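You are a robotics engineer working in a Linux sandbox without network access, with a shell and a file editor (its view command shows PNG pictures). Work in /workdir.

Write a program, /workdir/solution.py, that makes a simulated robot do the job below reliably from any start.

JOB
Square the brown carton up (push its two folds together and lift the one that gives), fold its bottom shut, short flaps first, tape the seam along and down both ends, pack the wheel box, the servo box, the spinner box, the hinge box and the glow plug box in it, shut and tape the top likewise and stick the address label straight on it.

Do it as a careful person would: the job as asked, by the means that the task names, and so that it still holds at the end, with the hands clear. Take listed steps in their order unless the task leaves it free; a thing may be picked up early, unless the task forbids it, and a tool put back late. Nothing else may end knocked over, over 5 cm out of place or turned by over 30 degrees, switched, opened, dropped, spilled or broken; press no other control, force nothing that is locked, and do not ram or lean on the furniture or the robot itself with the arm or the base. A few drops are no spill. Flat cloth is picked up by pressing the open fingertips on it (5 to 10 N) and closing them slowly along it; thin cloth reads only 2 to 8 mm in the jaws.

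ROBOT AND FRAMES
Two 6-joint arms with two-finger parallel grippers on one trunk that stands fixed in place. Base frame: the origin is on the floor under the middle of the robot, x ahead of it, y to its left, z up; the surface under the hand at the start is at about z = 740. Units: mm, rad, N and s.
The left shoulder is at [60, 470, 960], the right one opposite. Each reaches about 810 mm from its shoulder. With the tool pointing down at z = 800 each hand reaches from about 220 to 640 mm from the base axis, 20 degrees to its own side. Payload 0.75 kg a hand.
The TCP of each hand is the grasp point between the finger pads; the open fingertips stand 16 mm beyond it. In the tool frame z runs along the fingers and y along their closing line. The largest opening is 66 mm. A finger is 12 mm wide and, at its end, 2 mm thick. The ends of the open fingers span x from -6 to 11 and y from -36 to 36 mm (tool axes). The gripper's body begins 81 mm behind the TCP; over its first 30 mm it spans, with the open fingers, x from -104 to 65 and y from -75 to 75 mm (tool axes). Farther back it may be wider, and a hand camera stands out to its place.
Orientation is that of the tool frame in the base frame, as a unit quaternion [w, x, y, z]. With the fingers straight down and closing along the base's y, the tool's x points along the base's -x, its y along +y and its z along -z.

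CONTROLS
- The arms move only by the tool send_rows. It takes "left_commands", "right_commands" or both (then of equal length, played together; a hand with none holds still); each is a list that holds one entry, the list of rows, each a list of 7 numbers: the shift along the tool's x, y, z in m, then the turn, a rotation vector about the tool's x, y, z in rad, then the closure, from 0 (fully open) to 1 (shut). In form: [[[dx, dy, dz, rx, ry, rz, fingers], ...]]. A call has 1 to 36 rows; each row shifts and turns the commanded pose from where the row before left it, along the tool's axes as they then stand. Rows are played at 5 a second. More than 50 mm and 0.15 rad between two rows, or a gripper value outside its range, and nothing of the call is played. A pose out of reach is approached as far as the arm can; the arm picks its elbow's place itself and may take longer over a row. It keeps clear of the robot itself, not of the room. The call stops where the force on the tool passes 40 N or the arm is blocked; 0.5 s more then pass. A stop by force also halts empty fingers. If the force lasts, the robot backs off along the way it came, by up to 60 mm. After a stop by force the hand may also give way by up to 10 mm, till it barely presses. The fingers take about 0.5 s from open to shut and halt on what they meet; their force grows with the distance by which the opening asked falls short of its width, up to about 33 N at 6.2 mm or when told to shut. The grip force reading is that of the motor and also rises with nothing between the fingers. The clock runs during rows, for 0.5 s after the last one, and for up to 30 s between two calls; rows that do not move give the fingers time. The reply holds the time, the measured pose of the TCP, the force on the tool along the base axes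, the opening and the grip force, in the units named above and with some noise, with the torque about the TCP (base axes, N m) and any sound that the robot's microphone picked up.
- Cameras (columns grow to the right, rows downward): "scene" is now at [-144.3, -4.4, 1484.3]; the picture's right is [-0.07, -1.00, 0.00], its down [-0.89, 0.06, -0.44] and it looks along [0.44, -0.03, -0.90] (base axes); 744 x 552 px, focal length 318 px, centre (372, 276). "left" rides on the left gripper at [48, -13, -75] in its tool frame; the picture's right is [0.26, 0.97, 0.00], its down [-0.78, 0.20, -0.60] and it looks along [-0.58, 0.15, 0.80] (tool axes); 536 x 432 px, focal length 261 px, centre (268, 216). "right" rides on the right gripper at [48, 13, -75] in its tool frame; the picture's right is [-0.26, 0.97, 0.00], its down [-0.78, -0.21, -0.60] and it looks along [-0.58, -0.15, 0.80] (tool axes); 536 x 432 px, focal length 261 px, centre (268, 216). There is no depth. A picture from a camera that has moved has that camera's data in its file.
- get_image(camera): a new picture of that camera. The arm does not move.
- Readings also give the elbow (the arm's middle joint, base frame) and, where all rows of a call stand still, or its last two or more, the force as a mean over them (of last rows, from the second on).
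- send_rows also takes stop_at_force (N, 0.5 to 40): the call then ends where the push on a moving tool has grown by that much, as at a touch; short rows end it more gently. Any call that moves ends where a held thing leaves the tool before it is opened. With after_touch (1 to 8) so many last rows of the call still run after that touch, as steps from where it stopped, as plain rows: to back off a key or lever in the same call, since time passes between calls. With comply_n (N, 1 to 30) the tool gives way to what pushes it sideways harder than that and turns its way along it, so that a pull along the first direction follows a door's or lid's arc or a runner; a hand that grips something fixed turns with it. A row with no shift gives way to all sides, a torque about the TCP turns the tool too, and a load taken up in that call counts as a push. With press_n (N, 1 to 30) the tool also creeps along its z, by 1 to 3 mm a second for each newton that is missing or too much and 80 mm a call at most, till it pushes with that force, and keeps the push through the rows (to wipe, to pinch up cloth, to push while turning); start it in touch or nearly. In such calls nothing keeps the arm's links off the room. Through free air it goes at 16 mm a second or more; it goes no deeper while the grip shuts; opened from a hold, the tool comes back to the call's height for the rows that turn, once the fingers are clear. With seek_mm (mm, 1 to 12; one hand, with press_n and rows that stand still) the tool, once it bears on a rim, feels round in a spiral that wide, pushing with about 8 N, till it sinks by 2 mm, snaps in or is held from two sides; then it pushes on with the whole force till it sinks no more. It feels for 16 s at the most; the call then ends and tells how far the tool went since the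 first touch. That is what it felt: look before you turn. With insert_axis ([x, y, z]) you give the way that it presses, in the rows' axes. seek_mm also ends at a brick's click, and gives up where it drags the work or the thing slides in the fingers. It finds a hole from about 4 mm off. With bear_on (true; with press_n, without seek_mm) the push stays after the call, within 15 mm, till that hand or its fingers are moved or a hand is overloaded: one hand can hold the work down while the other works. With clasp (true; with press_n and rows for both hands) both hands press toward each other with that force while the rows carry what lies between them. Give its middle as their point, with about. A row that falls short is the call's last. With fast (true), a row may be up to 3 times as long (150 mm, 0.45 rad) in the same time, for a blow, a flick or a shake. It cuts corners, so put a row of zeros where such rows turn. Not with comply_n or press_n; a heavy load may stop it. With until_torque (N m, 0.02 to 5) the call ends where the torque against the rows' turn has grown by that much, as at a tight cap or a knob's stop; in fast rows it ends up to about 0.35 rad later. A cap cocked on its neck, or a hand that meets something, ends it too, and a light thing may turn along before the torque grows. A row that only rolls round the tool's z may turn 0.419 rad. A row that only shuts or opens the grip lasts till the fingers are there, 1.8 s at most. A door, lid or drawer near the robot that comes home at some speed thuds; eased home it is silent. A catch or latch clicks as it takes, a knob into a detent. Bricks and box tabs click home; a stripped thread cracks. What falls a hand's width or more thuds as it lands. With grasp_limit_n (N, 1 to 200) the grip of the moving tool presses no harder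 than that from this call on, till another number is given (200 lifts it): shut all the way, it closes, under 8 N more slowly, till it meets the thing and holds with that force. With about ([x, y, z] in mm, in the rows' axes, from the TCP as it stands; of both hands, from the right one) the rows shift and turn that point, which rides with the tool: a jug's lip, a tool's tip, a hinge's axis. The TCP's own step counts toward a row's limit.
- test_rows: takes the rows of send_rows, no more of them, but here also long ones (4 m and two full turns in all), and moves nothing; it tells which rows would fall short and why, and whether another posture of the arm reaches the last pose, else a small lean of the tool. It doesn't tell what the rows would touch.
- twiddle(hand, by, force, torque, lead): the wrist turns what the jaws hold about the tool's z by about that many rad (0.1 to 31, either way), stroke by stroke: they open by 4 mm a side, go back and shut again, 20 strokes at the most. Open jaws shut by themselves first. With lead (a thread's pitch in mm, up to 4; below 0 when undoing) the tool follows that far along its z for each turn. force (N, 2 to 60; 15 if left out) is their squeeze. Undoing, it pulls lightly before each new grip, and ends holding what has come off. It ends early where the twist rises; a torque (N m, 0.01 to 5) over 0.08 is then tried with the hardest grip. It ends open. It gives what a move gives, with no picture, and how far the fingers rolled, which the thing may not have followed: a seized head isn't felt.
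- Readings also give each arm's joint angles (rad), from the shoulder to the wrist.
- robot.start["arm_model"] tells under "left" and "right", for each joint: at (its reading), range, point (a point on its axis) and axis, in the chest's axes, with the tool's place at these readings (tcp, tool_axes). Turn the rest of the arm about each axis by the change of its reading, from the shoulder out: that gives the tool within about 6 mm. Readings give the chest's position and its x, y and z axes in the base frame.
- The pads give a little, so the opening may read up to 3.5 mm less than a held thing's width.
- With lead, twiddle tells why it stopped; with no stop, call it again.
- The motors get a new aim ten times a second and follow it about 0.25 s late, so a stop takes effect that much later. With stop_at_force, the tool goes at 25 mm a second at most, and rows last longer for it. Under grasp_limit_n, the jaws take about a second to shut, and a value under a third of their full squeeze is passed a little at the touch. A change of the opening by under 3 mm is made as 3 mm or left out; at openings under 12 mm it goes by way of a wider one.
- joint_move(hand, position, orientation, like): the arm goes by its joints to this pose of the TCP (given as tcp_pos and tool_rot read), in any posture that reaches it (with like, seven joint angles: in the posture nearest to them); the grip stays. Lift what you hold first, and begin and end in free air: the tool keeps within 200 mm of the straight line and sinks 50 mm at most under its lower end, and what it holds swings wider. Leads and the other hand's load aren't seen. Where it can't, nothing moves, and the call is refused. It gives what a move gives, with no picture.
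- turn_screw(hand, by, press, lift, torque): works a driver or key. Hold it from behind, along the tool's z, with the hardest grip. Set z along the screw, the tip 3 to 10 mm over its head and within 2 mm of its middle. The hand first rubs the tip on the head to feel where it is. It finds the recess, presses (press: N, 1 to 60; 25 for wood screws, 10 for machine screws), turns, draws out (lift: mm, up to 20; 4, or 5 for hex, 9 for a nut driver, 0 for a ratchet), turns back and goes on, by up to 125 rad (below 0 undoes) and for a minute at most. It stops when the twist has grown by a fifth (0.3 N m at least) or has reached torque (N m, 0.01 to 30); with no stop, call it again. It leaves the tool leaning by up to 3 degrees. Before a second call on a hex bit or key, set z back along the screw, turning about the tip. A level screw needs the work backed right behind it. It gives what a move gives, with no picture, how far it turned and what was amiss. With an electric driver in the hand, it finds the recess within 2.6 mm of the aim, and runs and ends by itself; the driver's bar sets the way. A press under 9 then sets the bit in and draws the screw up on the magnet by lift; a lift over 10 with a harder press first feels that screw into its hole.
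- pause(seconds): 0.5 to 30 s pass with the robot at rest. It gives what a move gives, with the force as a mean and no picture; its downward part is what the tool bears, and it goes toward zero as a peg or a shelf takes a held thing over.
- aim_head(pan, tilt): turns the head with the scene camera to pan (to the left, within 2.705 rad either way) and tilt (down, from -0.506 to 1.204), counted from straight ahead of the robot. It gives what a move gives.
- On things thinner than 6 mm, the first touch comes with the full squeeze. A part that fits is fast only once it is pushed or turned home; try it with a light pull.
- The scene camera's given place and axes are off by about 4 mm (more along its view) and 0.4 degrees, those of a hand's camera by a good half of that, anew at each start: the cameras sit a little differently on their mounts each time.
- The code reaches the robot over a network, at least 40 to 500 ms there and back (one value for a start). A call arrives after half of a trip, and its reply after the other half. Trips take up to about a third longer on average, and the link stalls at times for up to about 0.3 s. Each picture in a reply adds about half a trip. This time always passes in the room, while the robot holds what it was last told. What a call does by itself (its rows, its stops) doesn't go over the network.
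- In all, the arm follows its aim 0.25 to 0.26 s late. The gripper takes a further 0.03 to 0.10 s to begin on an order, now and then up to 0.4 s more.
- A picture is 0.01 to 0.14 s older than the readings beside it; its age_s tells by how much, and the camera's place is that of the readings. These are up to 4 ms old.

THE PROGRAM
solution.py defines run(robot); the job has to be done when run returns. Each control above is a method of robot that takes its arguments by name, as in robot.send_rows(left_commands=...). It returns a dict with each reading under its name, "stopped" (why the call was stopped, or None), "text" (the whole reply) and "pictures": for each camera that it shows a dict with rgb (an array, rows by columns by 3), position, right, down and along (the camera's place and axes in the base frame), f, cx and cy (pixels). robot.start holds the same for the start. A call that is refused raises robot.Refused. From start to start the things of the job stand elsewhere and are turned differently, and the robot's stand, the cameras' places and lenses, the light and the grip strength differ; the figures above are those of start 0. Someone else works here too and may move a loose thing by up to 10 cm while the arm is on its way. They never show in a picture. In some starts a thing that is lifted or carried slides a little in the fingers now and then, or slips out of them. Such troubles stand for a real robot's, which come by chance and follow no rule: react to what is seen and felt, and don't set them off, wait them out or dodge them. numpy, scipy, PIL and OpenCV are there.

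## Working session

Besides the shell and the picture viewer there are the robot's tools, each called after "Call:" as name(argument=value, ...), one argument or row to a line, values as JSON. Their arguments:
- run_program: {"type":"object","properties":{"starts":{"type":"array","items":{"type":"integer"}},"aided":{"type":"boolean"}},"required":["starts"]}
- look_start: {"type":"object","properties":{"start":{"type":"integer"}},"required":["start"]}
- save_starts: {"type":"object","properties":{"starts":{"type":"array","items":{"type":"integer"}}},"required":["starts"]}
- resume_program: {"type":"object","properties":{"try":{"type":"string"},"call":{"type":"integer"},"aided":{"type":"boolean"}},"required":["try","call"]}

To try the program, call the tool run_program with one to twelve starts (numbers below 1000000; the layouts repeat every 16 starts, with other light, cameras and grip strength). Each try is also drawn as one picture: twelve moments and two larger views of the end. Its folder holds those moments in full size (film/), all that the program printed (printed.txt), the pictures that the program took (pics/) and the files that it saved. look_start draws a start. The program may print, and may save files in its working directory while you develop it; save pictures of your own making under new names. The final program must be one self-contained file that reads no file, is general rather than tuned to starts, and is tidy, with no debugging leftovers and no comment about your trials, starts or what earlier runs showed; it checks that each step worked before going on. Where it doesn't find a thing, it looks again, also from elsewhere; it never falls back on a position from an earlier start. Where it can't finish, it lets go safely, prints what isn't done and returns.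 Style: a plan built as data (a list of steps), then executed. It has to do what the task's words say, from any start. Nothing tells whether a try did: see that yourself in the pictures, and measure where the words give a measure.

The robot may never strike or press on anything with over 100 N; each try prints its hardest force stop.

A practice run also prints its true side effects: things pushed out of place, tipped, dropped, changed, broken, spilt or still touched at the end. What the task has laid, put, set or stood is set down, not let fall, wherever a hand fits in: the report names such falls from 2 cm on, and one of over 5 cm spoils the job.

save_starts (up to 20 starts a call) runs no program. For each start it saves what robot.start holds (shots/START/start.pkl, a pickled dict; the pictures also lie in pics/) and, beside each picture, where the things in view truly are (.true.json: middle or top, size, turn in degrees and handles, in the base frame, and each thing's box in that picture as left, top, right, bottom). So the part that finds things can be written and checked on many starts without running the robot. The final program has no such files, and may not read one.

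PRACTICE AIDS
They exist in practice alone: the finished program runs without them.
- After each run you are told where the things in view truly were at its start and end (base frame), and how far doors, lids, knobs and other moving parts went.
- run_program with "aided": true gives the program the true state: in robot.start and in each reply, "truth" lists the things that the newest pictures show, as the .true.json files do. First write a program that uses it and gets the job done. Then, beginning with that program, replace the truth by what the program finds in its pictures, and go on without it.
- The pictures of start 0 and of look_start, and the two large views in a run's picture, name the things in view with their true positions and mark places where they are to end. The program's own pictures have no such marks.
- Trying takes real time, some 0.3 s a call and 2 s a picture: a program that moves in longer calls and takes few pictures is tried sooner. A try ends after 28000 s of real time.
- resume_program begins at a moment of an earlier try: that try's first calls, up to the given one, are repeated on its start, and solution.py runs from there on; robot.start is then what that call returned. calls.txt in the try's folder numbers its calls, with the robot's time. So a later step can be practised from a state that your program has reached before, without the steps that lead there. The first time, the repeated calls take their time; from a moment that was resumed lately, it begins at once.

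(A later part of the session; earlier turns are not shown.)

```bash
cd /workdir; cat src/20_sight.py
```

```text
# ---------------------------------------------------------------- pictures

class View:
    """A picture, where its camera truly was, and what stood in its way: balls (centres, radii) and boxes."""

    def __init__(self, picture, arm=None, balls=(np.zeros((0, 3)), np.zeros(0)), screens=(STAND,)):
        self.rgb = np.asarray(picture['rgb'], np.float32)
        self.focal, self.middle = picture['f'], vec(picture['cx'], picture['cy'])
        axes = Rotation.from_matrix(np.column_stack([picture['right'], picture['down'], picture['along']]))
        self.pose = self.told = pose(picture['position'], axes.as_matrix())
        self.arm, self.balls, self.screens = arm, balls, screens
        self.doubtful = np.zeros(self.rgb.shape[:2], np.float32)
        if arm:
            self.joints = arm.joints.copy()
            self.residue = inverse(arm.ideal(arm.joints)) @ arm.read_pose
            self.mount = inverse(arm.read_pose) @ self.told
            self.pose = self.placed(arm.errors)

    def placed(self, errors):
        """The camera's pose under a guess at its errors (those of its arm, if it rides on one)."""
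        if not self.arm:
            return self.told @ pose(errors[:3], rot(errors[3:]))
        mount = pose(self.mount[:3, 3] + errors[12:15], rot(errors[15:18]) @ self.mount[:3, :3])
        return self.arm.true(self.joints, errors) @ self.residue @ mount

    @property
    def eye(self):
        return self.pose[:3, 3]

    def project(self, points, camera=None):
        local = apply(inverse(self.pose if camera is None else camera), points)
        return local[..., :2] / np.maximum(local[..., 2:], 1) * self.focal + self.middle

    def onto(self, pixels, height):
        """The points at some height that show in these pixels."""
        rays = (pixels - self.middle) / self.focal @ self.pose[:3, :2].T + self.pose[:3, 2]
        return self.eye + rays * (height - self.eye[2]) / rays[..., 2:]

    def sees(self, points, margin=4):
        """Which points lie inside the picture and are not hidden."""
        pixels = self.project(points)
        inside = ((pixels > margin) & (pixels < vec(*self.rgb.shape[1::-1]) - margin)).all(-1)
        centres, radii = self.balls[0] - self.eye, self.balls[1]
        far = norm(points - self.eye, axis=-1, keepdims=True)
        depth = (points - self.eye) / far @ centres.T
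        square = (centres ** 2).sum(1)
        blocked = (depth > 0) & (depth < far) & (square - depth ** 2 < radii ** 2) & (square > 2 * radii ** 2)
        return inside & ~blocked.any(-1) & ~self.screened(points) & (self.sample(pixels, self.doubtful) < 0.5)

    def screened(self, points):
        hidden = np.zeros(points.shape[:-1], bool)
        for frame, half in self.screens:
            eye = apply(inverse(frame), self.eye)
            rays = apply(inverse(frame), points) - eye + 1e-9
            low, high = (-half - 3 - eye) / rays, (half + 3 - eye) / rays
            enter, leave = np.minimum(low, high).max(-1), np.maximum(low, high).min(-1)
            hidden |= (enter < leave) & (enter > 0) & (enter < 1)
        return hidden

    def sample(self, pixels, image):
        """The image's values at an array of pixel places; zero outside it."""
        places = np.float32(np.clip(pixels - 0.5, -9, 9999)).reshape(1, -1, 2)
        parts = [cv2.remap(image, places[:, i:i + 30000], None, cv2.INTER_LINEAR)[0]
                 for i in range(0, places.shape[1], 30000)]
        return np.concatenate(parts or [image[0, :0]]).reshape(pixels.shape[:-1] + image.shape[2:])

    def at(self, points, image):
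        return self.sample(self.project(points), image)

    def covered_by(self, solids, margin=0):
        """1 for the pixels on which convex solids fall, or within some pixels of them."""
        mask = np.zeros(self.rgb.shape[:2], np.uint8)
        for pixels in np.clip(self.project(solids), -5000, 5000):
            cv2.fillConvexPoly(mask, cv2.convexHull(np.int32(pixels)), 1)
        return cv2.dilate(mask, np.ones((2 * margin + 1,) * 2, np.uint8))

    def profiles(self, pixels, normals, offsets, image):
        """The image along short lines through the pixels, smoothed a little across them."""
        lines = pixels[:, None] + normals[:, None] * offsets[..., None]
        return sum(self.sample(lines + k * normals[:, None, ::-1] * (1, -1), image) for k in (-1, 0, 1)) / 3

    def balance(self, grey):
        """Works out colour measures, given the colour that the bare bench has in this camera."""
        red, green, blue = np.moveaxis(cv2.GaussianBlur(self.rgb, (0, 0), 0.6) / np.float32(grey), 2, 0)
        self.light = (red + green + blue) / 3
        a, b = red - (green + blue) / 2, 0.866 * (green - blue)
        self.hue, self.saturation = deg(np.arctan2(b, a)), np.hypot(a, b) / (self.light + 0.08)
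        self.redness = cv2.blur(red - green, (3, 3)) / (cv2.blur(red + green, (3, 3)) + 0.01)
        return self

    def tint(self, hue, spread, low, high):
        """0 to 1 for each pixel: how far its saturation goes from low to high, if it is near a hue (degrees)."""
        off = np.abs(wrap(self.hue - hue, 360))
        return np.float32(ramp(self.saturation, low, high) * ramp(off, 1.3 * spread, 0.7 * spread))


def ramp(values, low, high):
    return np.clip((values - low) / (high - low), 0, 1)


def peaks(scores, offsets):
    """For each row of scores, the offset of its peak and the score there (zero if the peak is at an end)."""
    rows, best = np.arange(len(scores)), scores.argmax(1)
    k = np.clip(best, 1, len(offsets) - 2)
    a, b, c = (scores[rows, k + d] for d in (-1, 0, 1))
    share = np.clip(0.5 * (a - c) / np.minimum(a - 2 * b + c, -1e-6), -1, 1)
    return offsets[k] + share * (offsets[1] - offsets[0]), np.where(best == k, b, 0)


def grid(xs, ys, z=0):
    return np.array([(x, y, z) for x in xs for y in ys], float)


def on_bench(x, y, yaw):
    return pose((x, y, BENCH), rot_z(yaw))


def plan_of(frame):
    return vec(*frame[:2, 3], yaw_of(frame[:3, 0]))


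# ---------------------------------------------------------------- fitting shapes to pictures
# A shape is an array of convex solids, each given by its corners.

SIGNS = np.array([(x, y, z) for x in (-1, 1) for y in (-1, 1) for z in (-1, 1)], float)


def cuboid(low, high):
    return (vec(*high) + low + SIGNS * (vec(*high) - low)) / 2


def outline(view, shape, count=150):
    """Points along a shape's outline, as weights on its corners, and the outward normals in the picture."""
    pixels = view.project(shape).reshape(-1, 2)
    hulls = [k * len(solid) + cv2.convexHull(np.float32(solid), returnPoints=False).ravel()
             for k, solid in enumerate(pixels.reshape(len(shape), -1, 2))]
    starts, ends = np.concatenate(hulls), np.concatenate([np.roll(hull, -1) for hull in hulls])
    runs = pixels[ends] - pixels[starts]
    lengths = norm(runs, axis=1) + 1e-9
    normals = runs[:, ::-1] * (1, -1) / lengths[:, None]
    spacing = max(1.5, cv2.arcLength(cv2.convexHull(np.float32(pixels)), True) / count)
    counts = np.round(lengths / spacing).astype(int)
    edge = np.repeat(np.arange(len(counts)), counts)
    share = np.concatenate([(np.arange(n) + 0.5) / max(n, 1) for n in counts])
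    weights = np.zeros((len(edge), len(pixels)))
    weights[np.arange(len(edge)), starts[edge]], weights[np.arange(len(edge)), ends[edge]] = 1 - share, share
    beside = view.project(weights @ shape.reshape(-1, 3)) + 0.2 * normals[edge]
    beyond = beside @ normals.T - (pixels[starts] * normals).sum(1)
    firsts = np.cumsum([0] + [len(hull) for hull in hulls[:-1]])
    free = (np.maximum.reduceat(beyond, firsts, axis=1) > 0).all(1)
    return weights[free], normals[edge][free]


def search(view, image, shape, frame, reach, yaws, step):
    """Shifts (by up to reach) and turns a shape's frame to where the image best shows it. Returns frame and score."""
    steps = np.arange(-reach, reach + 1e-6, step)
    shifts = grid(steps, steps)
    best = frame, 0
    for yaw in yaws:
        trial = turned(frame, yaw * Z, frame[:3, 3])
        weights, normals = outline(view, apply(trial, shape), 70)
        points = weights @ apply(trial, shape).reshape(-1, 3)
        out = 1.2 * step * normals @ view.pose[:3, :2].T
        places = points + shifts[:, None]
        falls = view.at(places - out, image) - view.at(places + out, image)
        scores = (falls * ~view.screened(places + out)).mean(1) if len(points) else np.zeros(1)
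        if scores.max() > best[1]:
            best = shifted(trial, shifts[scores.argmax()]), scores.max()
    return best


def edges_in(image):
    """A marker that finds where an image falls off near a shape's outline."""
    def mark(view, shape, reach):
        weights, normals = outline(view, shape)
        seen = view.sees(weights @ shape.reshape(-1, 3))
        weights, normals = weights[seen], normals[seen]
        if not seen.any():
            return weights, normals, normals, 0
        pixels = view.project(weights @ shape.reshape(-1, 3))
        offsets = np.arange(-reach - 2.5, reach + 2.51, 0.5)
        kernel = np.float32([[1, 2, 3, 3, 2, 0, -2, -3, -3, -2, -1]]) / 11
        falls = cv2.filter2D(view.profiles(pixels, normals, offsets, image), -1, kernel)[:, 5:-5]
        shift, fall = peaks(falls - 0.1 * (offsets[5:-5] / reach) ** 2, offsets[5:-5])
        pixels = pixels + normals * shift[:, None]
        inner, outer = (view.sample(pixels + k * normals, view.light) for k in (-3, 3))
        found = (fall > 0.25) & (inner > 0) & (outer > 0)
        return weights[found], normals[found], pixels[found], seen.sum()
    return mark


def adjust(sights, model, guess, spread, reaches):
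    """Fits values so that shapes match pictures. A sight is a view and a marker; model(values) gives a camera pose
    and a shape for each. Returns the values and, for each sight, how many marks agree and how many were in sight."""
    steps = np.zeros(len(guess))
    for reach in reaches:
        marks = []
        for (view, marker), (camera, shape) in zip(sights, model(guess + steps * spread)):
            view.pose = camera
            marks.append(marker(view, shape, reach))

        def misses(trial):
            placed = model(guess + trial * spread)
            return [((view.project(weights @ shape.reshape(-1, 3), camera) - pixels) * normals).sum(1)
                    for (view, _), (camera, shape), (weights, normals, pixels, _) in zip(sights, placed, marks)]

        def softened(trial):
            miss, scale = np.concatenate(misses(trial)), max(0.8, reach / 5)
            return np.r_[np.sign(miss) * scale * np.sqrt(np.log1p((miss / scale) ** 2)), 1.5 * trial]

        steps = least_squares(softened, steps, max_nfev=6).x
    return guess + steps * spread, np.array([((np.abs(miss) < 1.5).sum(), mark[3])
                                             for miss, mark in zip(misses(steps), marks)])


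def fit(pictures, shape, guess, spread, reaches=(8, 5, 3, 3)):
    """Fits the values of a shape to (view, image) pairs. Returns them and the share of its outline borne out."""
    def model(values):
        solids = shape(values)
        return [(view.pose, solids) for view, _ in pictures]

    sights = [(view, edges_in(image)) for view, image in pictures]
    values, counts = adjust(sights, model, vec(*guess), vec(*spread), reaches)
    return values, counts[:, 0].sum() / max(30, counts[:, 1].sum())


# ---------------------------------------------------------------- the carton
# Its frame lies in the middle of the walls: x along the seam, z toward the flaps that are worked on.

LENGTH, WIDTH, CARD = 220.0, 150.0, 3.5
LONG_HINGE, SHORT_HINGE, FLAP = 51.0, 47.0, 75.0
LYING = np.column_stack([Y, -Z, -X])
FLAT = rad(2)


def carton_shape(corner=PI / 2, upper=(0, 0, 0, 0), lower=(0, 0, 0, 0)):
    """Walls and flaps (on the sides +y, -x, -y, +x), each flap folded inward by its angle."""
    long, short = LENGTH * X, WIDTH * heading(corner)
    corners = np.array([long + short, short - long, -long - short, long - short]) / 2
    slabs = []
    for k in range(4):
        a, b = corners[k], corners[(k + 1) % 4]
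        along, hinge = unit(b - a), SHORT_HINGE if k % 2 else LONG_HINGE
        out = vec(along[1], -along[0], 0)
        slabs.append((a - hinge * Z, b - a, 2 * hinge * Z, CARD * out))
        for up, angle in ((Z, upper[k]), (-Z, lower[k])):
            c, s = np.cos(angle), np.sin(angle)
            slabs.append((a + hinge * up + 2 * along, b - a - 4 * along, FLAP * (c * up - s * out),
                          CARD * (c * out + s * up)))
    slabs = np.array(slabs)
    return slabs[:, :1] + (SIGNS + 1) / 2 @ slabs[:, 1:]


def lying(x, y, yaw, corner):
    """The frame of the carton as it lies on its front wall, bottom flaps toward the robot."""
    return on_bench(x, y, yaw) @ pose((CARD + WIDTH / 2 * np.sin(corner)) * Z, LYING)


def cardlike(view):
    return view.tint(35, 22, 0.08, 0.3) * np.float32(ramp(view.saturation, 0.92, 0.72))


class Carton:
    """A state of the carton: its stance ('lying', 'bottom up' or 'upright'), its place (x, y, yaw), the angle at its
    corners, and how far the flaps at its upper end are folded inward."""

    def __init__(self, stance, plan, corner=PI / 2, flaps=(0, 0, 0, 0)):
        self.stance, self.plan, self.corner, self.flaps = stance, vec(*plan), corner, vec(*flaps)
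        self.base = on_bench(*plan)
        height = LONG_HINGE + (1 if stance == 'upright' else FLAP)
        self.frame = lying(*plan, corner) if stance == 'lying' else shifted(self.base, height * Z)
        self.solids = carton_shape(corner, flaps, [PI / 2 if stance == 'upright' else 0] * 4)
        self.shape = apply(self.frame, self.solids)
        self.support = 0

    def but(self, **changes):
        return Carton(**{**dict(stance=self.stance, plan=self.plan, corner=self.corner, flaps=self.flaps), **changes})

    @property
    def bounds(self):
        return block(self.solids.min((0, 1)), self.solids.max((0, 1)), self.frame)

    def fitted(self, view):
        """The like state that fits a picture best, with the share of its outline that the picture bears out."""
        def state(values):
            return Carton(self.stance, values[:3], values[3], values[4:])

        give = {'lying': (0.002, 0.002) if self.corner <= FLAT else (0.15, 0.03)}
        shear, bend = give.get(self.stance, (0.08, 0.25))
        values, support = fit([(view, cardlike(view))], lambda v: state(v).shape,
                              [*self.plan, self.corner, *self.flaps], [15, 15, 0.15, shear] + [bend] * 4, (10, 6, 4, 3))
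        found = state(values).but(corner=self.corner) if self.corner <= FLAT else state(values)
        found.support = support
        return found

    def sought(self, view):
        """The same, for a carton that may have been moved."""
        rough, _ = search(view, cv2.blur(cardlike(view), (5, 5)), apply(inverse(self.base), self.shape), self.base,
                          140, rad(np.arange(-48, 49, 6)), 7)
        return self.but(plan=plan_of(rough)).fitted(view)


def find_carton(view, likely):
    """The carton's state in a picture, given the states that it is likely to be in, or None."""
    found = max((guess.fitted(view) for guess in likely), key=lambda state: state.support)
    if found.support < 0.75:
        found = max([found] + [guess.sought(view) for guess in likely], key=lambda state: state.support)
    return found if found.support > 0.6 else None


# ---------------------------------------------------------------- the mat, by which all cameras are calibrated

MAT_HALF, LINE_HALF = vec(142, 207, 0), vec(140.7, 205.7, 0)
MAT = cuboid(-MAT_HALF, MAT_HALF)[None]
LINE = np.vstack([grid((-1, 1), np.linspace(-0.96, 0.96, 44)), grid(np.linspace(-0.95, 0.95, 30), (-1, 1))])
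ARM_ERRORS = np.r_[0.02, 0.015, 0.015, 0.05, 0.04, 0.04, [4] * 3, [0.004] * 3, [2] * 3, [0.003] * 3]
HEAD_ERRORS = vec(4, 4, 7, 0.006, 0.006, 0.006)


def bluish(view):
    return view.tint(215, 40, 0.1, 0.3)


def white_line(view, points, reach):
    """A marker that finds the mat's white line near the points where it is expected."""
    inward = -np.trunc(LINE) @ rot_z(yaw_of(points[1] - points[0]) - PI / 2).T
    pixels = view.project(points)
    runs = view.project(points + np.cross(inward, Z)) - pixels
    normals = runs[:, ::-1] * (1, -1) / (norm(runs, axis=1, keepdims=True) + 1e-9)
    scale = ((view.project(points + inward) - pixels) * normals).sum(1, keepdims=True)
    normals, beside = normals * np.sign(scale), np.maximum(2, 2.5 * np.abs(scale))
    offsets = np.arange(-reach, reach + 0.1, 0.5)
    on, inner, outer = (view.profiles(pixels, normals, offsets + k * beside, view.light) for k in (0, 1, -1))
    on_mat = view.profiles(pixels, normals, offsets + 1.6 * beside, bluish(view)) > 0.5
    shift, height = peaks((2 * on - inner - outer) / (on + 0.05) * on_mat * (on > np.maximum(inner, outer)), offsets)
    seen = view.sees(points, -reach)
    found = (height > 0.15) & seen
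    return np.eye(len(points))[found], normals[found], (pixels + normals * shift[:, None])[found], seen.sum()


def bench_grey(views):
    """The colour of the bare bench in some views of one camera."""
    spots = grid(range(250, 600, 12), range(-650, 500, 12), BENCH)
    colours = np.vstack([view.at(spots, view.rgb)[view.sees(spots)] for view in views])
    colours = colours[np.ptp(colours, axis=1) < 0.2 * colours.mean(1)]
    if len(colours) < 30:
        raise Trouble('a camera does not see the bench')
    light = colours.mean(1)
    return colours[(light >= np.percentile(light, 45)) & (light <= np.percentile(light, 75))].mean(0)


def find_mat(view):
    """The mat's rough frame in a picture of the head camera."""
    covered = np.maximum(bluish(view), 0.5 * cardlike(view))
    rough, _ = search(view, cv2.blur(covered, (5, 5)), MAT, on_bench(440, -80, 0), 220, rad(np.arange(-12, 13, 3)), 7)
    plan, support = fit([(view, bluish(view))], lambda p: apply(on_bench(*p), MAT), plan_of(rough), (30, 30, 0.1))
    if support < 0.15:
        raise Trouble('the packing mat is not to be seen')
    return on_bench(*plan)


def calibrate(views, mat, flat):
    """Fits the errors of all cameras and both arms so that the mat's line and the flat carton fall where the views
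    show them. Returns the mat's frame, the errors by camera, and by camera how many marks agree."""
    shape, names = carton_shape(FLAT), [view.arm.side if view.arm else 'scene' for view in views]

    def split(values):
        return {'scene': values[6:12], 'left': values[12:30], 'right': values[30:]}

    def model(values):
        line, carton = apply(on_bench(*values[:3]), LINE * LINE_HALF), apply(lying(*values[3:6], FLAT), shape)
        cameras = [view.placed(split(values)[name]) for view, name in zip(views, names)]
        return [(camera, part) for camera in cameras for part in (line, carton)]

    sights = [(view, marker) for view in views for marker in (white_line, edges_in(cardlike(view)))]
    values, counts = adjust(sights, model, np.r_[plan_of(mat), flat, np.zeros(42)],
                            np.r_[[10, 10, 0.02] * 2, HEAD_ERRORS, ARM_ERRORS, ARM_ERRORS], (32, 20, 10, 5, 3))
    agreeing = {name: counts[np.repeat(names, 2) == name, 0].sum() for name in set(names)}
    return on_bench(*values[:3]), split(values), agreeing
```

```bash
cd /workdir; cat src/30_finders.py src/80_label.py; cat dev/harness.py; cat dev/x4.py
```

```text
# ---------------------------------------------------------------- the boxes, the tape gun and the label

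FRONT_EDGE, LEFT_EDGE, LEAFLET_FOOT = -170, 595, 145  # in the mat's frame

BOXES = {'hinge box': (vec(58, 40, 20), 45), 'glow plug box': (vec(56, 36, 22), 3), 'wheel box': (vec(92, 50, 26), 138),
         'servo box': (vec(62, 45, 30), 223), 'spinner box': (vec(56, 42, 40), 20)}  # size and hue

# The gun's frame lies in its handle: x toward the roller, y toward the roll, z up as it lies on the bench.
ROLL_MIDDLE, ROLLER, NOSE, HELD_AT = vec(131, 27.3, 0), vec(237, -32, 0), vec(245, -34, -29), vec(61, 0, 0)
RIM = np.array([heading(a) for a in np.arange(32) * PI / 16])
TAPE = np.array([np.vstack([rim - 25 * Z, rim + 23 * Z])  # on the roll, and from there round the roller
                 for rim in (ROLL_MIDDLE + 53.3 * RIM, np.vstack([ROLLER + 11 * RIM[1:], (178, 53, 0)]))])
HANDLE = np.array([[(x, s * y, k * z) for x in (-56, 70) for s in (1, -1) for k in (1, -1)
                    for y, z in ((10.5, 11.4), (6.5, 16.4))]])
GUN_HEIGHT = 29.0

# The label's frame lies in its middle, x toward its printed header.
LABEL_HALF, FEEDER_HEIGHT = vec(57, 38, 0), 74.0
LABEL_WHITE = cuboid((-57, -38, 0), (42.5, 38, 0))[None]
FEEDER = cuboid((-24, -58, -FEEDER_HEIGHT), (84, 58, -1.5))[None]


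def densest(view, image, region, height, blur):
    """Where in a region (frame, half sizes) an image is fullest at some height over the bench, and how full."""
    frame, half = region
    xs, ys = (np.arange(-h, h + 1, 3) for h in half)
    points = apply(frame, grid(xs, ys)).reshape(len(xs), len(ys), 3) * (1, 1, 0) + (BENCH + height) * Z
    plan = cv2.GaussianBlur(view.at(points, image) * view.sees(points), (0, 0), blur / 3)
    return points.reshape(-1, 3)[plan.argmax()], plan.max()


def filled(view, image, middle, radius):
    """The convex patch that the image's marks span within some distance of a point, and its middle at that height."""
    patch = np.zeros(image.shape, np.uint8)
    size = view.focal * radius / ((middle - view.eye) @ view.pose[:3, 2])
    cv2.circle(patch, view.project(middle).astype(int).tolist(), int(size), 1, -1)
    _, parts, stats, _ = cv2.connectedComponentsWithStats(patch * (image > 0.5))
    areas = stats[1:, cv2.CC_STAT_AREA]
    patch[:] = 0
    if len(areas):
        large = np.isin(parts, 1 + np.flatnonzero(areas > 0.1 * areas.max()))
        cv2.fillConvexPoly(patch, cv2.convexHull(cv2.findNonZero(np.uint8(large))), 1)
        middle = view.onto(np.argwhere(patch).mean(0)[::-1] + 0.5, middle[2])
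    return cv2.GaussianBlur(np.float32(patch), (0, 0), 0.7), middle


def find_box(view, name, region, mat):
    """A box's frame on the bench and its size as it lies (length, width, height), or None."""
    size, hue = BOXES[name]
    image = view.tint(hue, 8, 0.28, 0.42) if hue < 90 else view.tint(hue, 20, 0.18, 0.3)
    places = apply(inverse(mat), view.onto(np.indices(image.shape[::-1]).T + 0.5, BENCH + size[2]))
    image[(places[..., 0] < FRONT_EDGE - size[2]) | (places[..., 1] > LEFT_EDGE - 10)] = 0
    if hue > 200:
        on_mat = (view.covered_by(apply(mat, MAT * 1.04), 4) > 0) & (image > 0.5)
        if on_mat.any():
            image[on_mat & (view.saturation < 1.45 * min(np.median(view.saturation[on_mat]), 0.45))] = 0
    middle, fullness = densest(view, image, region, size[2] * 0.7, 14)
    if fullness < 0.12:
        return None
    middle = filled(view, image, middle, 0.8 * norm(size))[1]
    image, middle = filled(view, image, middle, 0.5 * norm(size) + 18)
    results = []
    for order, handicap in (((0, 1, 2), 0), ((0, 2, 1), 0.15), ((1, 2, 0), 0.15)):
        lie = size[list(order)]
        shape = cuboid(lie * (-0.5, -0.5, 0), lie * (0.5, 0.5, 1))[None]
        rough, _ = search(view, image, shape, on_bench(*middle[:2], 0), 21, rad(np.arange(0, 180, 10)), 3)
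        plan, support = fit([(view, image)], lambda p: apply(on_bench(*p), shape),
                            plan_of(rough), (10, 10, 0.2), (6, 3))
        results.append((support - handicap, on_bench(*plan), lie))
        if results[0][0] > 0.75:
            break
    support, frame, lie = max(results, key=lambda result: result[0])
    return (frame, lie) if support > 0.45 else None


def lies_inside(view, name, carton):
    """Whether a box shows in the open carton. Those that are near the card's hue have a stronger colour than it."""
    size, hue = BOXES[name]
    floor = apply(carton.base, grid(range(-100, 101, 5), range(-65, 66, 5), 10))
    card = np.median(view.at(floor, view.saturation)[view.at(floor, cardlike(view)) > 0.5])
    image = view.tint(hue, 8, 1.25 * card, 1.45 * card) if hue < 90 else view.tint(hue, 20, 0.18, 0.3)
    return densest(view, image * (view.light > 0.25), (carton.base, (96, 62)), size[2] + 5, 14)[1] > 0.15


def gun_sights(view):
    return [(view, edges_in(view.tint(31, 9, 0.5, 0.75))), (view, edges_in(view.tint(217, 18, 0.15, 0.4)))]


def find_gun(view, region):
    """The frame of the tape gun as it lies on the bench, or None."""
    hub, fullness = densest(view, view.tint(217, 18, 0.45, 0.65), region, 52, 24)
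    if fullness < 0.4:
        return None
    blue, yaws = view.tint(217, 18, 0.2, 0.4), rad(np.arange(-180, 180, 3))
    frames = [tool_at(hub - 23 * Z, rot_z(yaw), ROLL_MIDDLE) for yaw in yaws]
    spine = np.array([apply(frame, grid(range(-40, 61, 5), [0], 14)) for frame in frames])
    rough = plan_of(frames[np.argmax((view.at(spine, blue) * view.sees(spine)).sum(1))])

    def model(plan):
        frame = shifted(on_bench(*plan), GUN_HEIGHT * Z)
        return [(view.pose, apply(frame, TAPE[:1])), (view.pose, apply(frame, HANDLE))]

    plan, counts = adjust(gun_sights(view), model, rough, vec(20, 20, 0.1), (16, 8, 4, 3) if view.arm else (5, 3, 2))
    if (counts[:, 0] < np.maximum(0.35 * counts[:, 1], 12)).any():
        return None
    return shifted(on_bench(*plan), GUN_HEIGHT * Z)


def find_held_gun(view, frame):
    """The frame of the tape gun in the hand, given where it would be had it not slid or twisted, or None."""
    def placed(values):
        return frame @ pose(HELD_AT + values[:3], rot_y(values[3])) @ pose(-HELD_AT)

    def model(values):
        return [(view.pose, apply(placed(values), part)) for part in (TAPE, HANDLE)]

    fits = (adjust(gun_sights(view), model, vec(0, 0, 0, twist), vec(1.5, 3, 8, 0.1), (8, 4, 3))
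            for twist in rad([0, -9, 9, -18, 18]))
    values, counts = max(fits, key=lambda found: found[1][:, 0].sum())
    return placed(values) if counts[0, 0] > max(0.3 * counts[0, 1], 40) else None


def whitish(view):
    return np.float32(ramp(view.light, 1.05, 1.55) * ramp(view.saturation, 0.3, 0.2))


def find_label(view, region):
    """The frame of the label as it lies on its feeder, or None."""
    dark, white = np.float32(ramp(view.light, 0.9, 0.6)), whitish(view)
    size = int(view.focal * 16 / norm(region[0][:3, 3] - view.eye)) // 2 * 2 + 1
    white = cv2.morphologyEx(white, cv2.MORPH_CLOSE, np.ones((size, size), np.uint8))
    middle, fullness = densest(view, white, region, FEEDER_HEIGHT, 24)
    if fullness < 0.5:
        return None
    rough, _ = search(view, white, LABEL_WHITE, pose(middle), 36, rad(np.arange(-36, 37, 4)), 3)

    def model(plan):
        frame = shifted(on_bench(*plan), FEEDER_HEIGHT * Z)
        return [(view.pose, apply(frame, LABEL_WHITE)), (view.pose, apply(frame, FEEDER))]

    sights = [(view, edges_in(white)), (view, edges_in(dark))]
    plan, counts = adjust(sights, model, plan_of(rough), vec(10, 10, 0.1), (8, 4, 3) if view.arm else (4, 2))
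    return shifted(on_bench(*plan), FEEDER_HEIGHT * Z) if counts[0, 0] > max(0.6 * counts[0, 1], 20) else None
# ---------------------------------------------------------------- the label

PINCHED_AT = vec(-40, 0, 0)  # in the label's frame
# The fingertips' way from there, ahead and up. The label droops, so the hand draws back as it lays it down.
PEELING = [(-42, 12), (0, 3), (-12, 6), (-25, 30), (-25, 110)]
LAYING = [(16, 80), (16, 52), (9, 40), (4, 25), (0, 8)]
LEAVING = [(0, 12), (-32, 13), (-70, 40), (-70, 90)]
DABS = (47, 28, 9, -9, -28, -47)


def label_place(carton, side):
    """Where the label goes: on one long flap, along the seam."""
    return carton.frame @ pose((0, 34 * side, LONG_HINGE + CARD))


def label_route(frame, grasp, keys):
    return [frame @ shifted(grasp, (ahead, 0, up)) for ahead, up in keys]


def label_grasp(facing, tilt, swerve, **_):
    return tool_at(PINCHED_AT, rot_y(rad(tilt)) @ tool_axes(heading(rad(swerve)), y=facing * Z), TIP)


@motion('right', 24, ('label', 'carton'), side=(1, -1), facing=(1, -1), tilt=(20, 28, 36), swerve=(0, -15, 15, 30))
def work_with_the_label(cell, _, **option):
    """The hand pinches the label's free end, peels it off its feeder, lays it on the carton and draws away."""
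    peeling = label_route(cell.label, label_grasp(**option), PEELING)
    laying = label_route(label_place(cell.carton, option['side']), label_grasp(**option), LAYING + LEAVING)
    return peeling + [blend(peeling[-1], laying[0], k / 4) for k in (1, 2, 3)] + laying


def take_label(cell):
    arm = cell.right

    def label_stays():
        before, seen = cell.label, find_label(cell.look(), (cell.label, (110, 110)))
        cell.label = before if seen is None else seen
        return gap(before, cell.label)[0] < 12

    cell.park()
    cell.see_carton()
    cell.see_label()
    way = cell.approach(work_with_the_label, label_stays)[arm]
    cell.settle(arm)
    cell.move({arm: way.run[1]}, speed=60, dwell=1)
    cell.grip({arm: 0})
    cell.move({arm: way.run[2:9]}, speed=[30, 50, 100] + [150] * 4)
    arm.hold('label', label_grasp(**way.option), np.c_[grid((-30, 0, 30), (-20, 20), -20), [20] * 6], way.run[4::-1])


def drooping(x, y, yaw, *bends):
    """The white part of a label that hangs from the fingers as three stiff strips, having slid in them a little."""
    frame, strips = pose(PINCHED_AT, rot_y(bends[0])) @ pose((x, y, 0), rot_z(yaw)) @ pose(-17 * X), []
    for length, bend in zip((38, 38, 23.5), (0, *bends[1:])):
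        frame = frame @ pose(axes=rot_y(bend))
        strips.append(apply(frame, cuboid((0, -38, 0), (length, 38, 0))))
        frame = frame @ pose(38 * X)
    return np.array(strips)


def holds_label(cell):
    """Whether the head sees the label in the fingers; notes how it sits there."""
    arm = cell.right
    if not arm.held:
        return False
    view, frame, tilt = cell.look(), arm.at @ inverse(arm.grasp), np.arccos(abs(arm.grasp[2, 1]))
    (x, y, yaw, *_), support = fit([(view, whitish(view))], lambda values: apply(frame, drooping(*values)),
                                   (0, 0, 0, tilt, 0.25, 0.1), (5, 8, 0.15, 0.02, 0.1, 0.1), (12, 8, 4, 3))
    if support < 0.4:
        arm.hold(None)
        return False
    arm.grasp = turned(shifted(arm.grasp, (-x, -y, 0)), -yaw * Z, PINCHED_AT)
    return True


@motion('right', 0, side=(1, -1))
def laying_of_the_label(cell, arm, side):
    return label_route(label_place(cell.carton, side), arm.grasp, LAYING + LEAVING)


@motion('left', 44, ('carton', 'other arm'), tilt=(42, 34, 50), facing=(1, -1))
def pressing_on(cell, _, side, tilt, facing):
    """Dabs all along the label; rubbing would drag the carton."""
    axes = tool_axes(-Z - np.tan(rad(tilt)) * X, y=facing * Y)
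    keys = [(95, 80), (60, 35)] + [(x, z) for x in DABS for z in (14, -11, -11, -11, 14)] + [(-40, 70)]
    return [label_place(cell.carton, side) @ tool_at(vec(x, 0, z), axes, TIP - 8.5 * facing * X) for x, z in keys]


def stick_label(cell):
    """The right hand lays the label down and lets go once the left one presses on it."""
    left, right = cell.arms
    if not right.held:
        raise Trouble('no hand holds the label')
    laying = cell.approach(laying_of_the_label)[right]
    pressing = cell.choose(pressing_on, side=laying.option['side'])
    cell.swing(pressing, {left: pressing_on.width})
    cell.settle(right)
    cell.move({right: laying.run[1:len(LAYING)]}, speed=40)
    cell.move(legs(pressing, 1, 15), speed=70)
    cell.move({right: laying.run[len(LAYING):]}, speed=[20, 30, 100, 100], widths={right: 8})
    right.hold(None)
    cell.label_on_top = label_place(cell.carton, laying.option['side'])
    cell.move(legs(pressing, 15), speed=70)


def label_is_on(cell):
    """Whether the label lies flat, straight and wholly on the carton's top."""
    if cell.label_on_top is None:
        return False
    cell.park()
    top, view = cell.see_carton().frame @ pose((LONG_HINGE + CARD) * Z), cell.look()
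    (x, y, yaw), support = fit([(view, whitish(view))],
                               lambda p: apply(top @ pose((*p[:2], 0), rot_z(p[2])), LABEL_WHITE),
                               plan_of(inverse(top) @ cell.label_on_top), (15, 15, 0.1), (12, 8, 4, 3))
    return support > 0.7 and abs(yaw) < rad(6) and abs(x) < LENGTH / 2 - LABEL_HALF[0] and abs(y) < 44

# ================= development harness =================
import pickle, builtins, base64, traceback, zlib, time, sys, types
np.set_printoptions(precision=1, suppress=True, linewidth=200)
def log(*a):
    with open('out.txt','a') as f: builtins.print(*a,file=f)
def register():
    m=sys.modules.setdefault('sol',types.ModuleType('sol'))
    for k,v in list(globals().items()):
        if isinstance(v,type) and v.__module__ in('<run_path>','__main__','sol'): v.__module__='sol'; setattr(m,k,v)
class Spy:
    def __init__(s,robot): s.r=robot; s.start=robot.start; s.Refused=robot.Refused; s.n=0; s.truth={}; s.k=0; s.t=0; s.step=''; s.last=robot.start
    def __getattr__(s,name):
        f=getattr(s.r,name)
        def g(**kw):
            r=f(**kw)
            if name!='test_rows': s.n+=1
            if 't' in r: s.t=r['t']; s.last=r
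            if name=='get_image': s.truth={t['name']:t for t in r.get('truth',[])}; s.pic=r['pictures'][kw['camera']]
            extra=[l for l in r['text'].split('\n') if not l.startswith(('t:','left_','right_','left joints','right joints','chest','head','stops so','taken'))]
            if extra and name!='test_rows': log('     TEXT',s.n,[e[:200] for e in extra])
            return r
        return g
VERB=[1]
_play=Body.play
def _p(self,tracks,widths=None):
    goals={a:a.true(t[-1]) for a,t in tracks.items()}
    try: _play(self,tracks,widths)
    finally:
      if VERB[0]: log(f'    m {self.robot.n:3d} {self.robot.t:4.0f}s',*[f"{a.side[0]}{g[:3,3].round().astype(int)} e{a.at[:3,3]-g[:3,3]} {deg(gap(a.at,g)[1]):.1f} F{vec(*self.robot.last[a.side+'_ft_force']).round().astype(int)} w{a.width} g{self.robot.last[a.side+'_grasp_force']:.0f}" for a,g in goals.items()])
Body.play=_p
_choose=Body.choose
def _c(self,action,**details):
    ways=_choose(self,action,**details); width,obstacles,make=action.width,self.obstacles(*action.touched),action.make
    for a,w in ways.items():
        g=self.gaps(a,w.track,width,obstacles,ways[self.other(a)].track if len(ways)>1 else [self.other(a).aim])
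        log('   way',make.__name__,a.side[0],{k:(plan_of(v).round() if np.ndim(v)==2 else v) for k,v in w.option.items()},'cost %.1f'%w.cost,'slack %.2f q5 %.2f q3 %.2f'%(a.slack(w.track),np.abs(w.track[:,4]).min(),w.track[:,2].min()),{k:round(v) for k,v in g.items() if v<12 and k!='bench'})
    return ways
Body.choose=_c
def truth_line(T):
    s=' '.join(''.join(w[0] for w in n.split()[2:])+'='+str(int(t['now'])) for n,t in sorted(T.items()) if 'now' in t and 'brown' in n)
    for n in('brown carton','brown carton inside'):
        if n in T: s+=f" {n[-3:]}{T[n].get('centre') or T[n].get('top')} {T[n]['yaw']} {T[n].get('tilt')}"
    return s
_look=Cell.look
def _l(self,arm=None):
    v=_look(self,arm); r=self.robot; r.k+=1; p=r.pic; cam=arm.side if arm else 'scene'
    if hasattr(r,'r') and r.step!='survey the bench' or not arm:
        f=f'v{r.k:03d}{cam[0]}'; cv2.imwrite(f+'.png',p['rgb'][:,:,::-1],[cv2.IMWRITE_PNG_COMPRESSION,1])
        pickle.dump(dict(pose=v.pose,f=p['f'],cx=p['cx'],cy=p['cy'],balls=v.balls,screens=v.screens,grey=self.greys.get(cam),truth=r.truth,step=r.step,call=r.n,mat=self.mat,at=[a.at for a in self.arms],grasp=[a.grasp for a in self.arms],
            carton=self.carton and (self.carton.stance,self.carton.plan,self.carton.corner,self.carton.flaps)),open(f+'.pkl','wb'))
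        log('    look',f,r.n,truth_line(r.truth) if not arm else '')
    return v
Cell.look=_l
_see=Cell.see_carton
def _s(self,*o):
    c=_see(self,*o); log('   carton',c.stance,c.plan[:2].round(),'az %.0f corner %.0f'%(deg(c.plan[2]),deg(c.corner)),deg(c.flaps).round(),'sup %.2f'%c.support); return c
Cell.see_carton=_s
_init=Trouble.__init__
def _t(self,*a): log('  TROUBLE',*a); _init(self,*a)
Trouble.__init__=_t
def save(cell,name,number=0):
    r=cell.robot; cell.robot=None; register()
    d=cell.doubtful; cell.doubtful=None if d is None else d.astype('u1')
    pickle.dump((r.n,number,r.k,cell),open(f'state_{name}.pkl','wb')); cell.robot=r; cell.doubtful=d
def begin(robot):
    if not STATE: return Cell(robot),0
    register(); S=robot.start; states=[pickle.loads(zlib.decompress(base64.b64decode(e[1]))) for e in STATE]
    def off(i):
        if 'right_tcp_pos' in S: return sum(norm(a.read_pose[:3,3]-S[a.side+'_tcp_pos']) for a in states[i][3].arms)
        return sum(abs(STATE[i][0].get(c,0)-p['f']) for c,p in (S.get('pictures') or {}).items())
    robot.n,number,robot.k,cell=states[min(range(len(states)),key=off)]; cell.robot=robot
    if cell.doubtful is not None: cell.doubtful=np.float32(cell.doubtful)
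    for k,v in dict(trail=[],attempt=0,label_on_top=None,gun_place=cell.gun).items(): cell.__dict__.setdefault(k,v)
    for a in cell.arms:
        if not hasattr(a,'grasp'): a.hold(None)
        a.__dict__.setdefault('force',np.zeros(3))
    return cell,number
def steps(cell,first,last=99):
    for number,step in list(enumerate(PLAN))[first:last]:
        r=cell.robot; r.step=step.name; log(f'== {number} {step.name} (call {r.n}, {r.t:.0f}s, cpu {time.process_time():.0f})')
        def check(*a,step=step):
            ok=step.check(*a)
            if not ok: log('  CHECK FAILED',step.name)
            return ok
        amiss=carry_out(cell,step._replace(check=check))
        if amiss: log('GAVE UP',step.name,amiss); let_go(cell)
        if amiss and step.needed: return False
        save(cell,f'{number+1:02d}',number+1)
    log('END',cell.robot.n,'%.0fs'%cell.robot.t); return True
def experiment(cell,number): steps(cell,number,LAST)
def run(robot):
    try: experiment(*begin(Spy(robot)))
    except Exception: log(traceback.format_exc())
_cal=calibrate
def calibrate(*a):
    r=_cal(*a); log('   agreeing',r[2],'head',r[1]['scene'][:3],deg(r[1]['scene'][3:])); return r
_fhg=find_held_gun
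def find_held_gun(view,frame):
    g=_fhg(view,frame); log('   gun',g is not None and (apply(inverse(frame)@g,ROLLER)-ROLLER,deg(turn_of(inverse(frame)@g)))); return g
_st=shows_tape
def shows_tape(view,carton,spots):
    on,beside=(np.mean([view.at(apply(carton.frame,spots+y*Y),view.redness) for y in o],0) for o in((-12,-7,7,12),(-54,-44,44,54)))
    log('   tape',(on/beside*100*view.sees(apply(carton.frame,spots))).astype(int)); return _st(view,carton,spots)
_fit=fit
def fit(*a,**k):
    r=_fit(*a,**k); who={'holds_label':'held','label_is_on':'on'}.get(sys._getframe(1).f_code.co_name)
    if who: log('  ',who,r[0][:2],'%.1f %.2f'%(deg(r[0][2]),r[1]))
    return r
def peek(cell,arm,eye,target):
    eye,target=apply(cell.carton.frame,eye),apply(cell.carton.frame,target); az=yaw_of(target-eye)
    try:
        if cell.visit({arm:[cell.camera_at(arm,eye,target,az+r) for r in(0,PI,.5,-.5,2.5,-2.5,1.5,-1.5)]},{arm:66}): cell.look(arm)
        else: log('no peek',eye)
        cell.park(arm)
    except Trouble: pass
def experiment(cell,number):
    if not steps(cell,number,LAST) or LAST<99: return
    peek(cell,cell.left,(290,-20,110),(110,0,10)); peek(cell,cell.right,(-260,70,130),(-110,0,10))
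```

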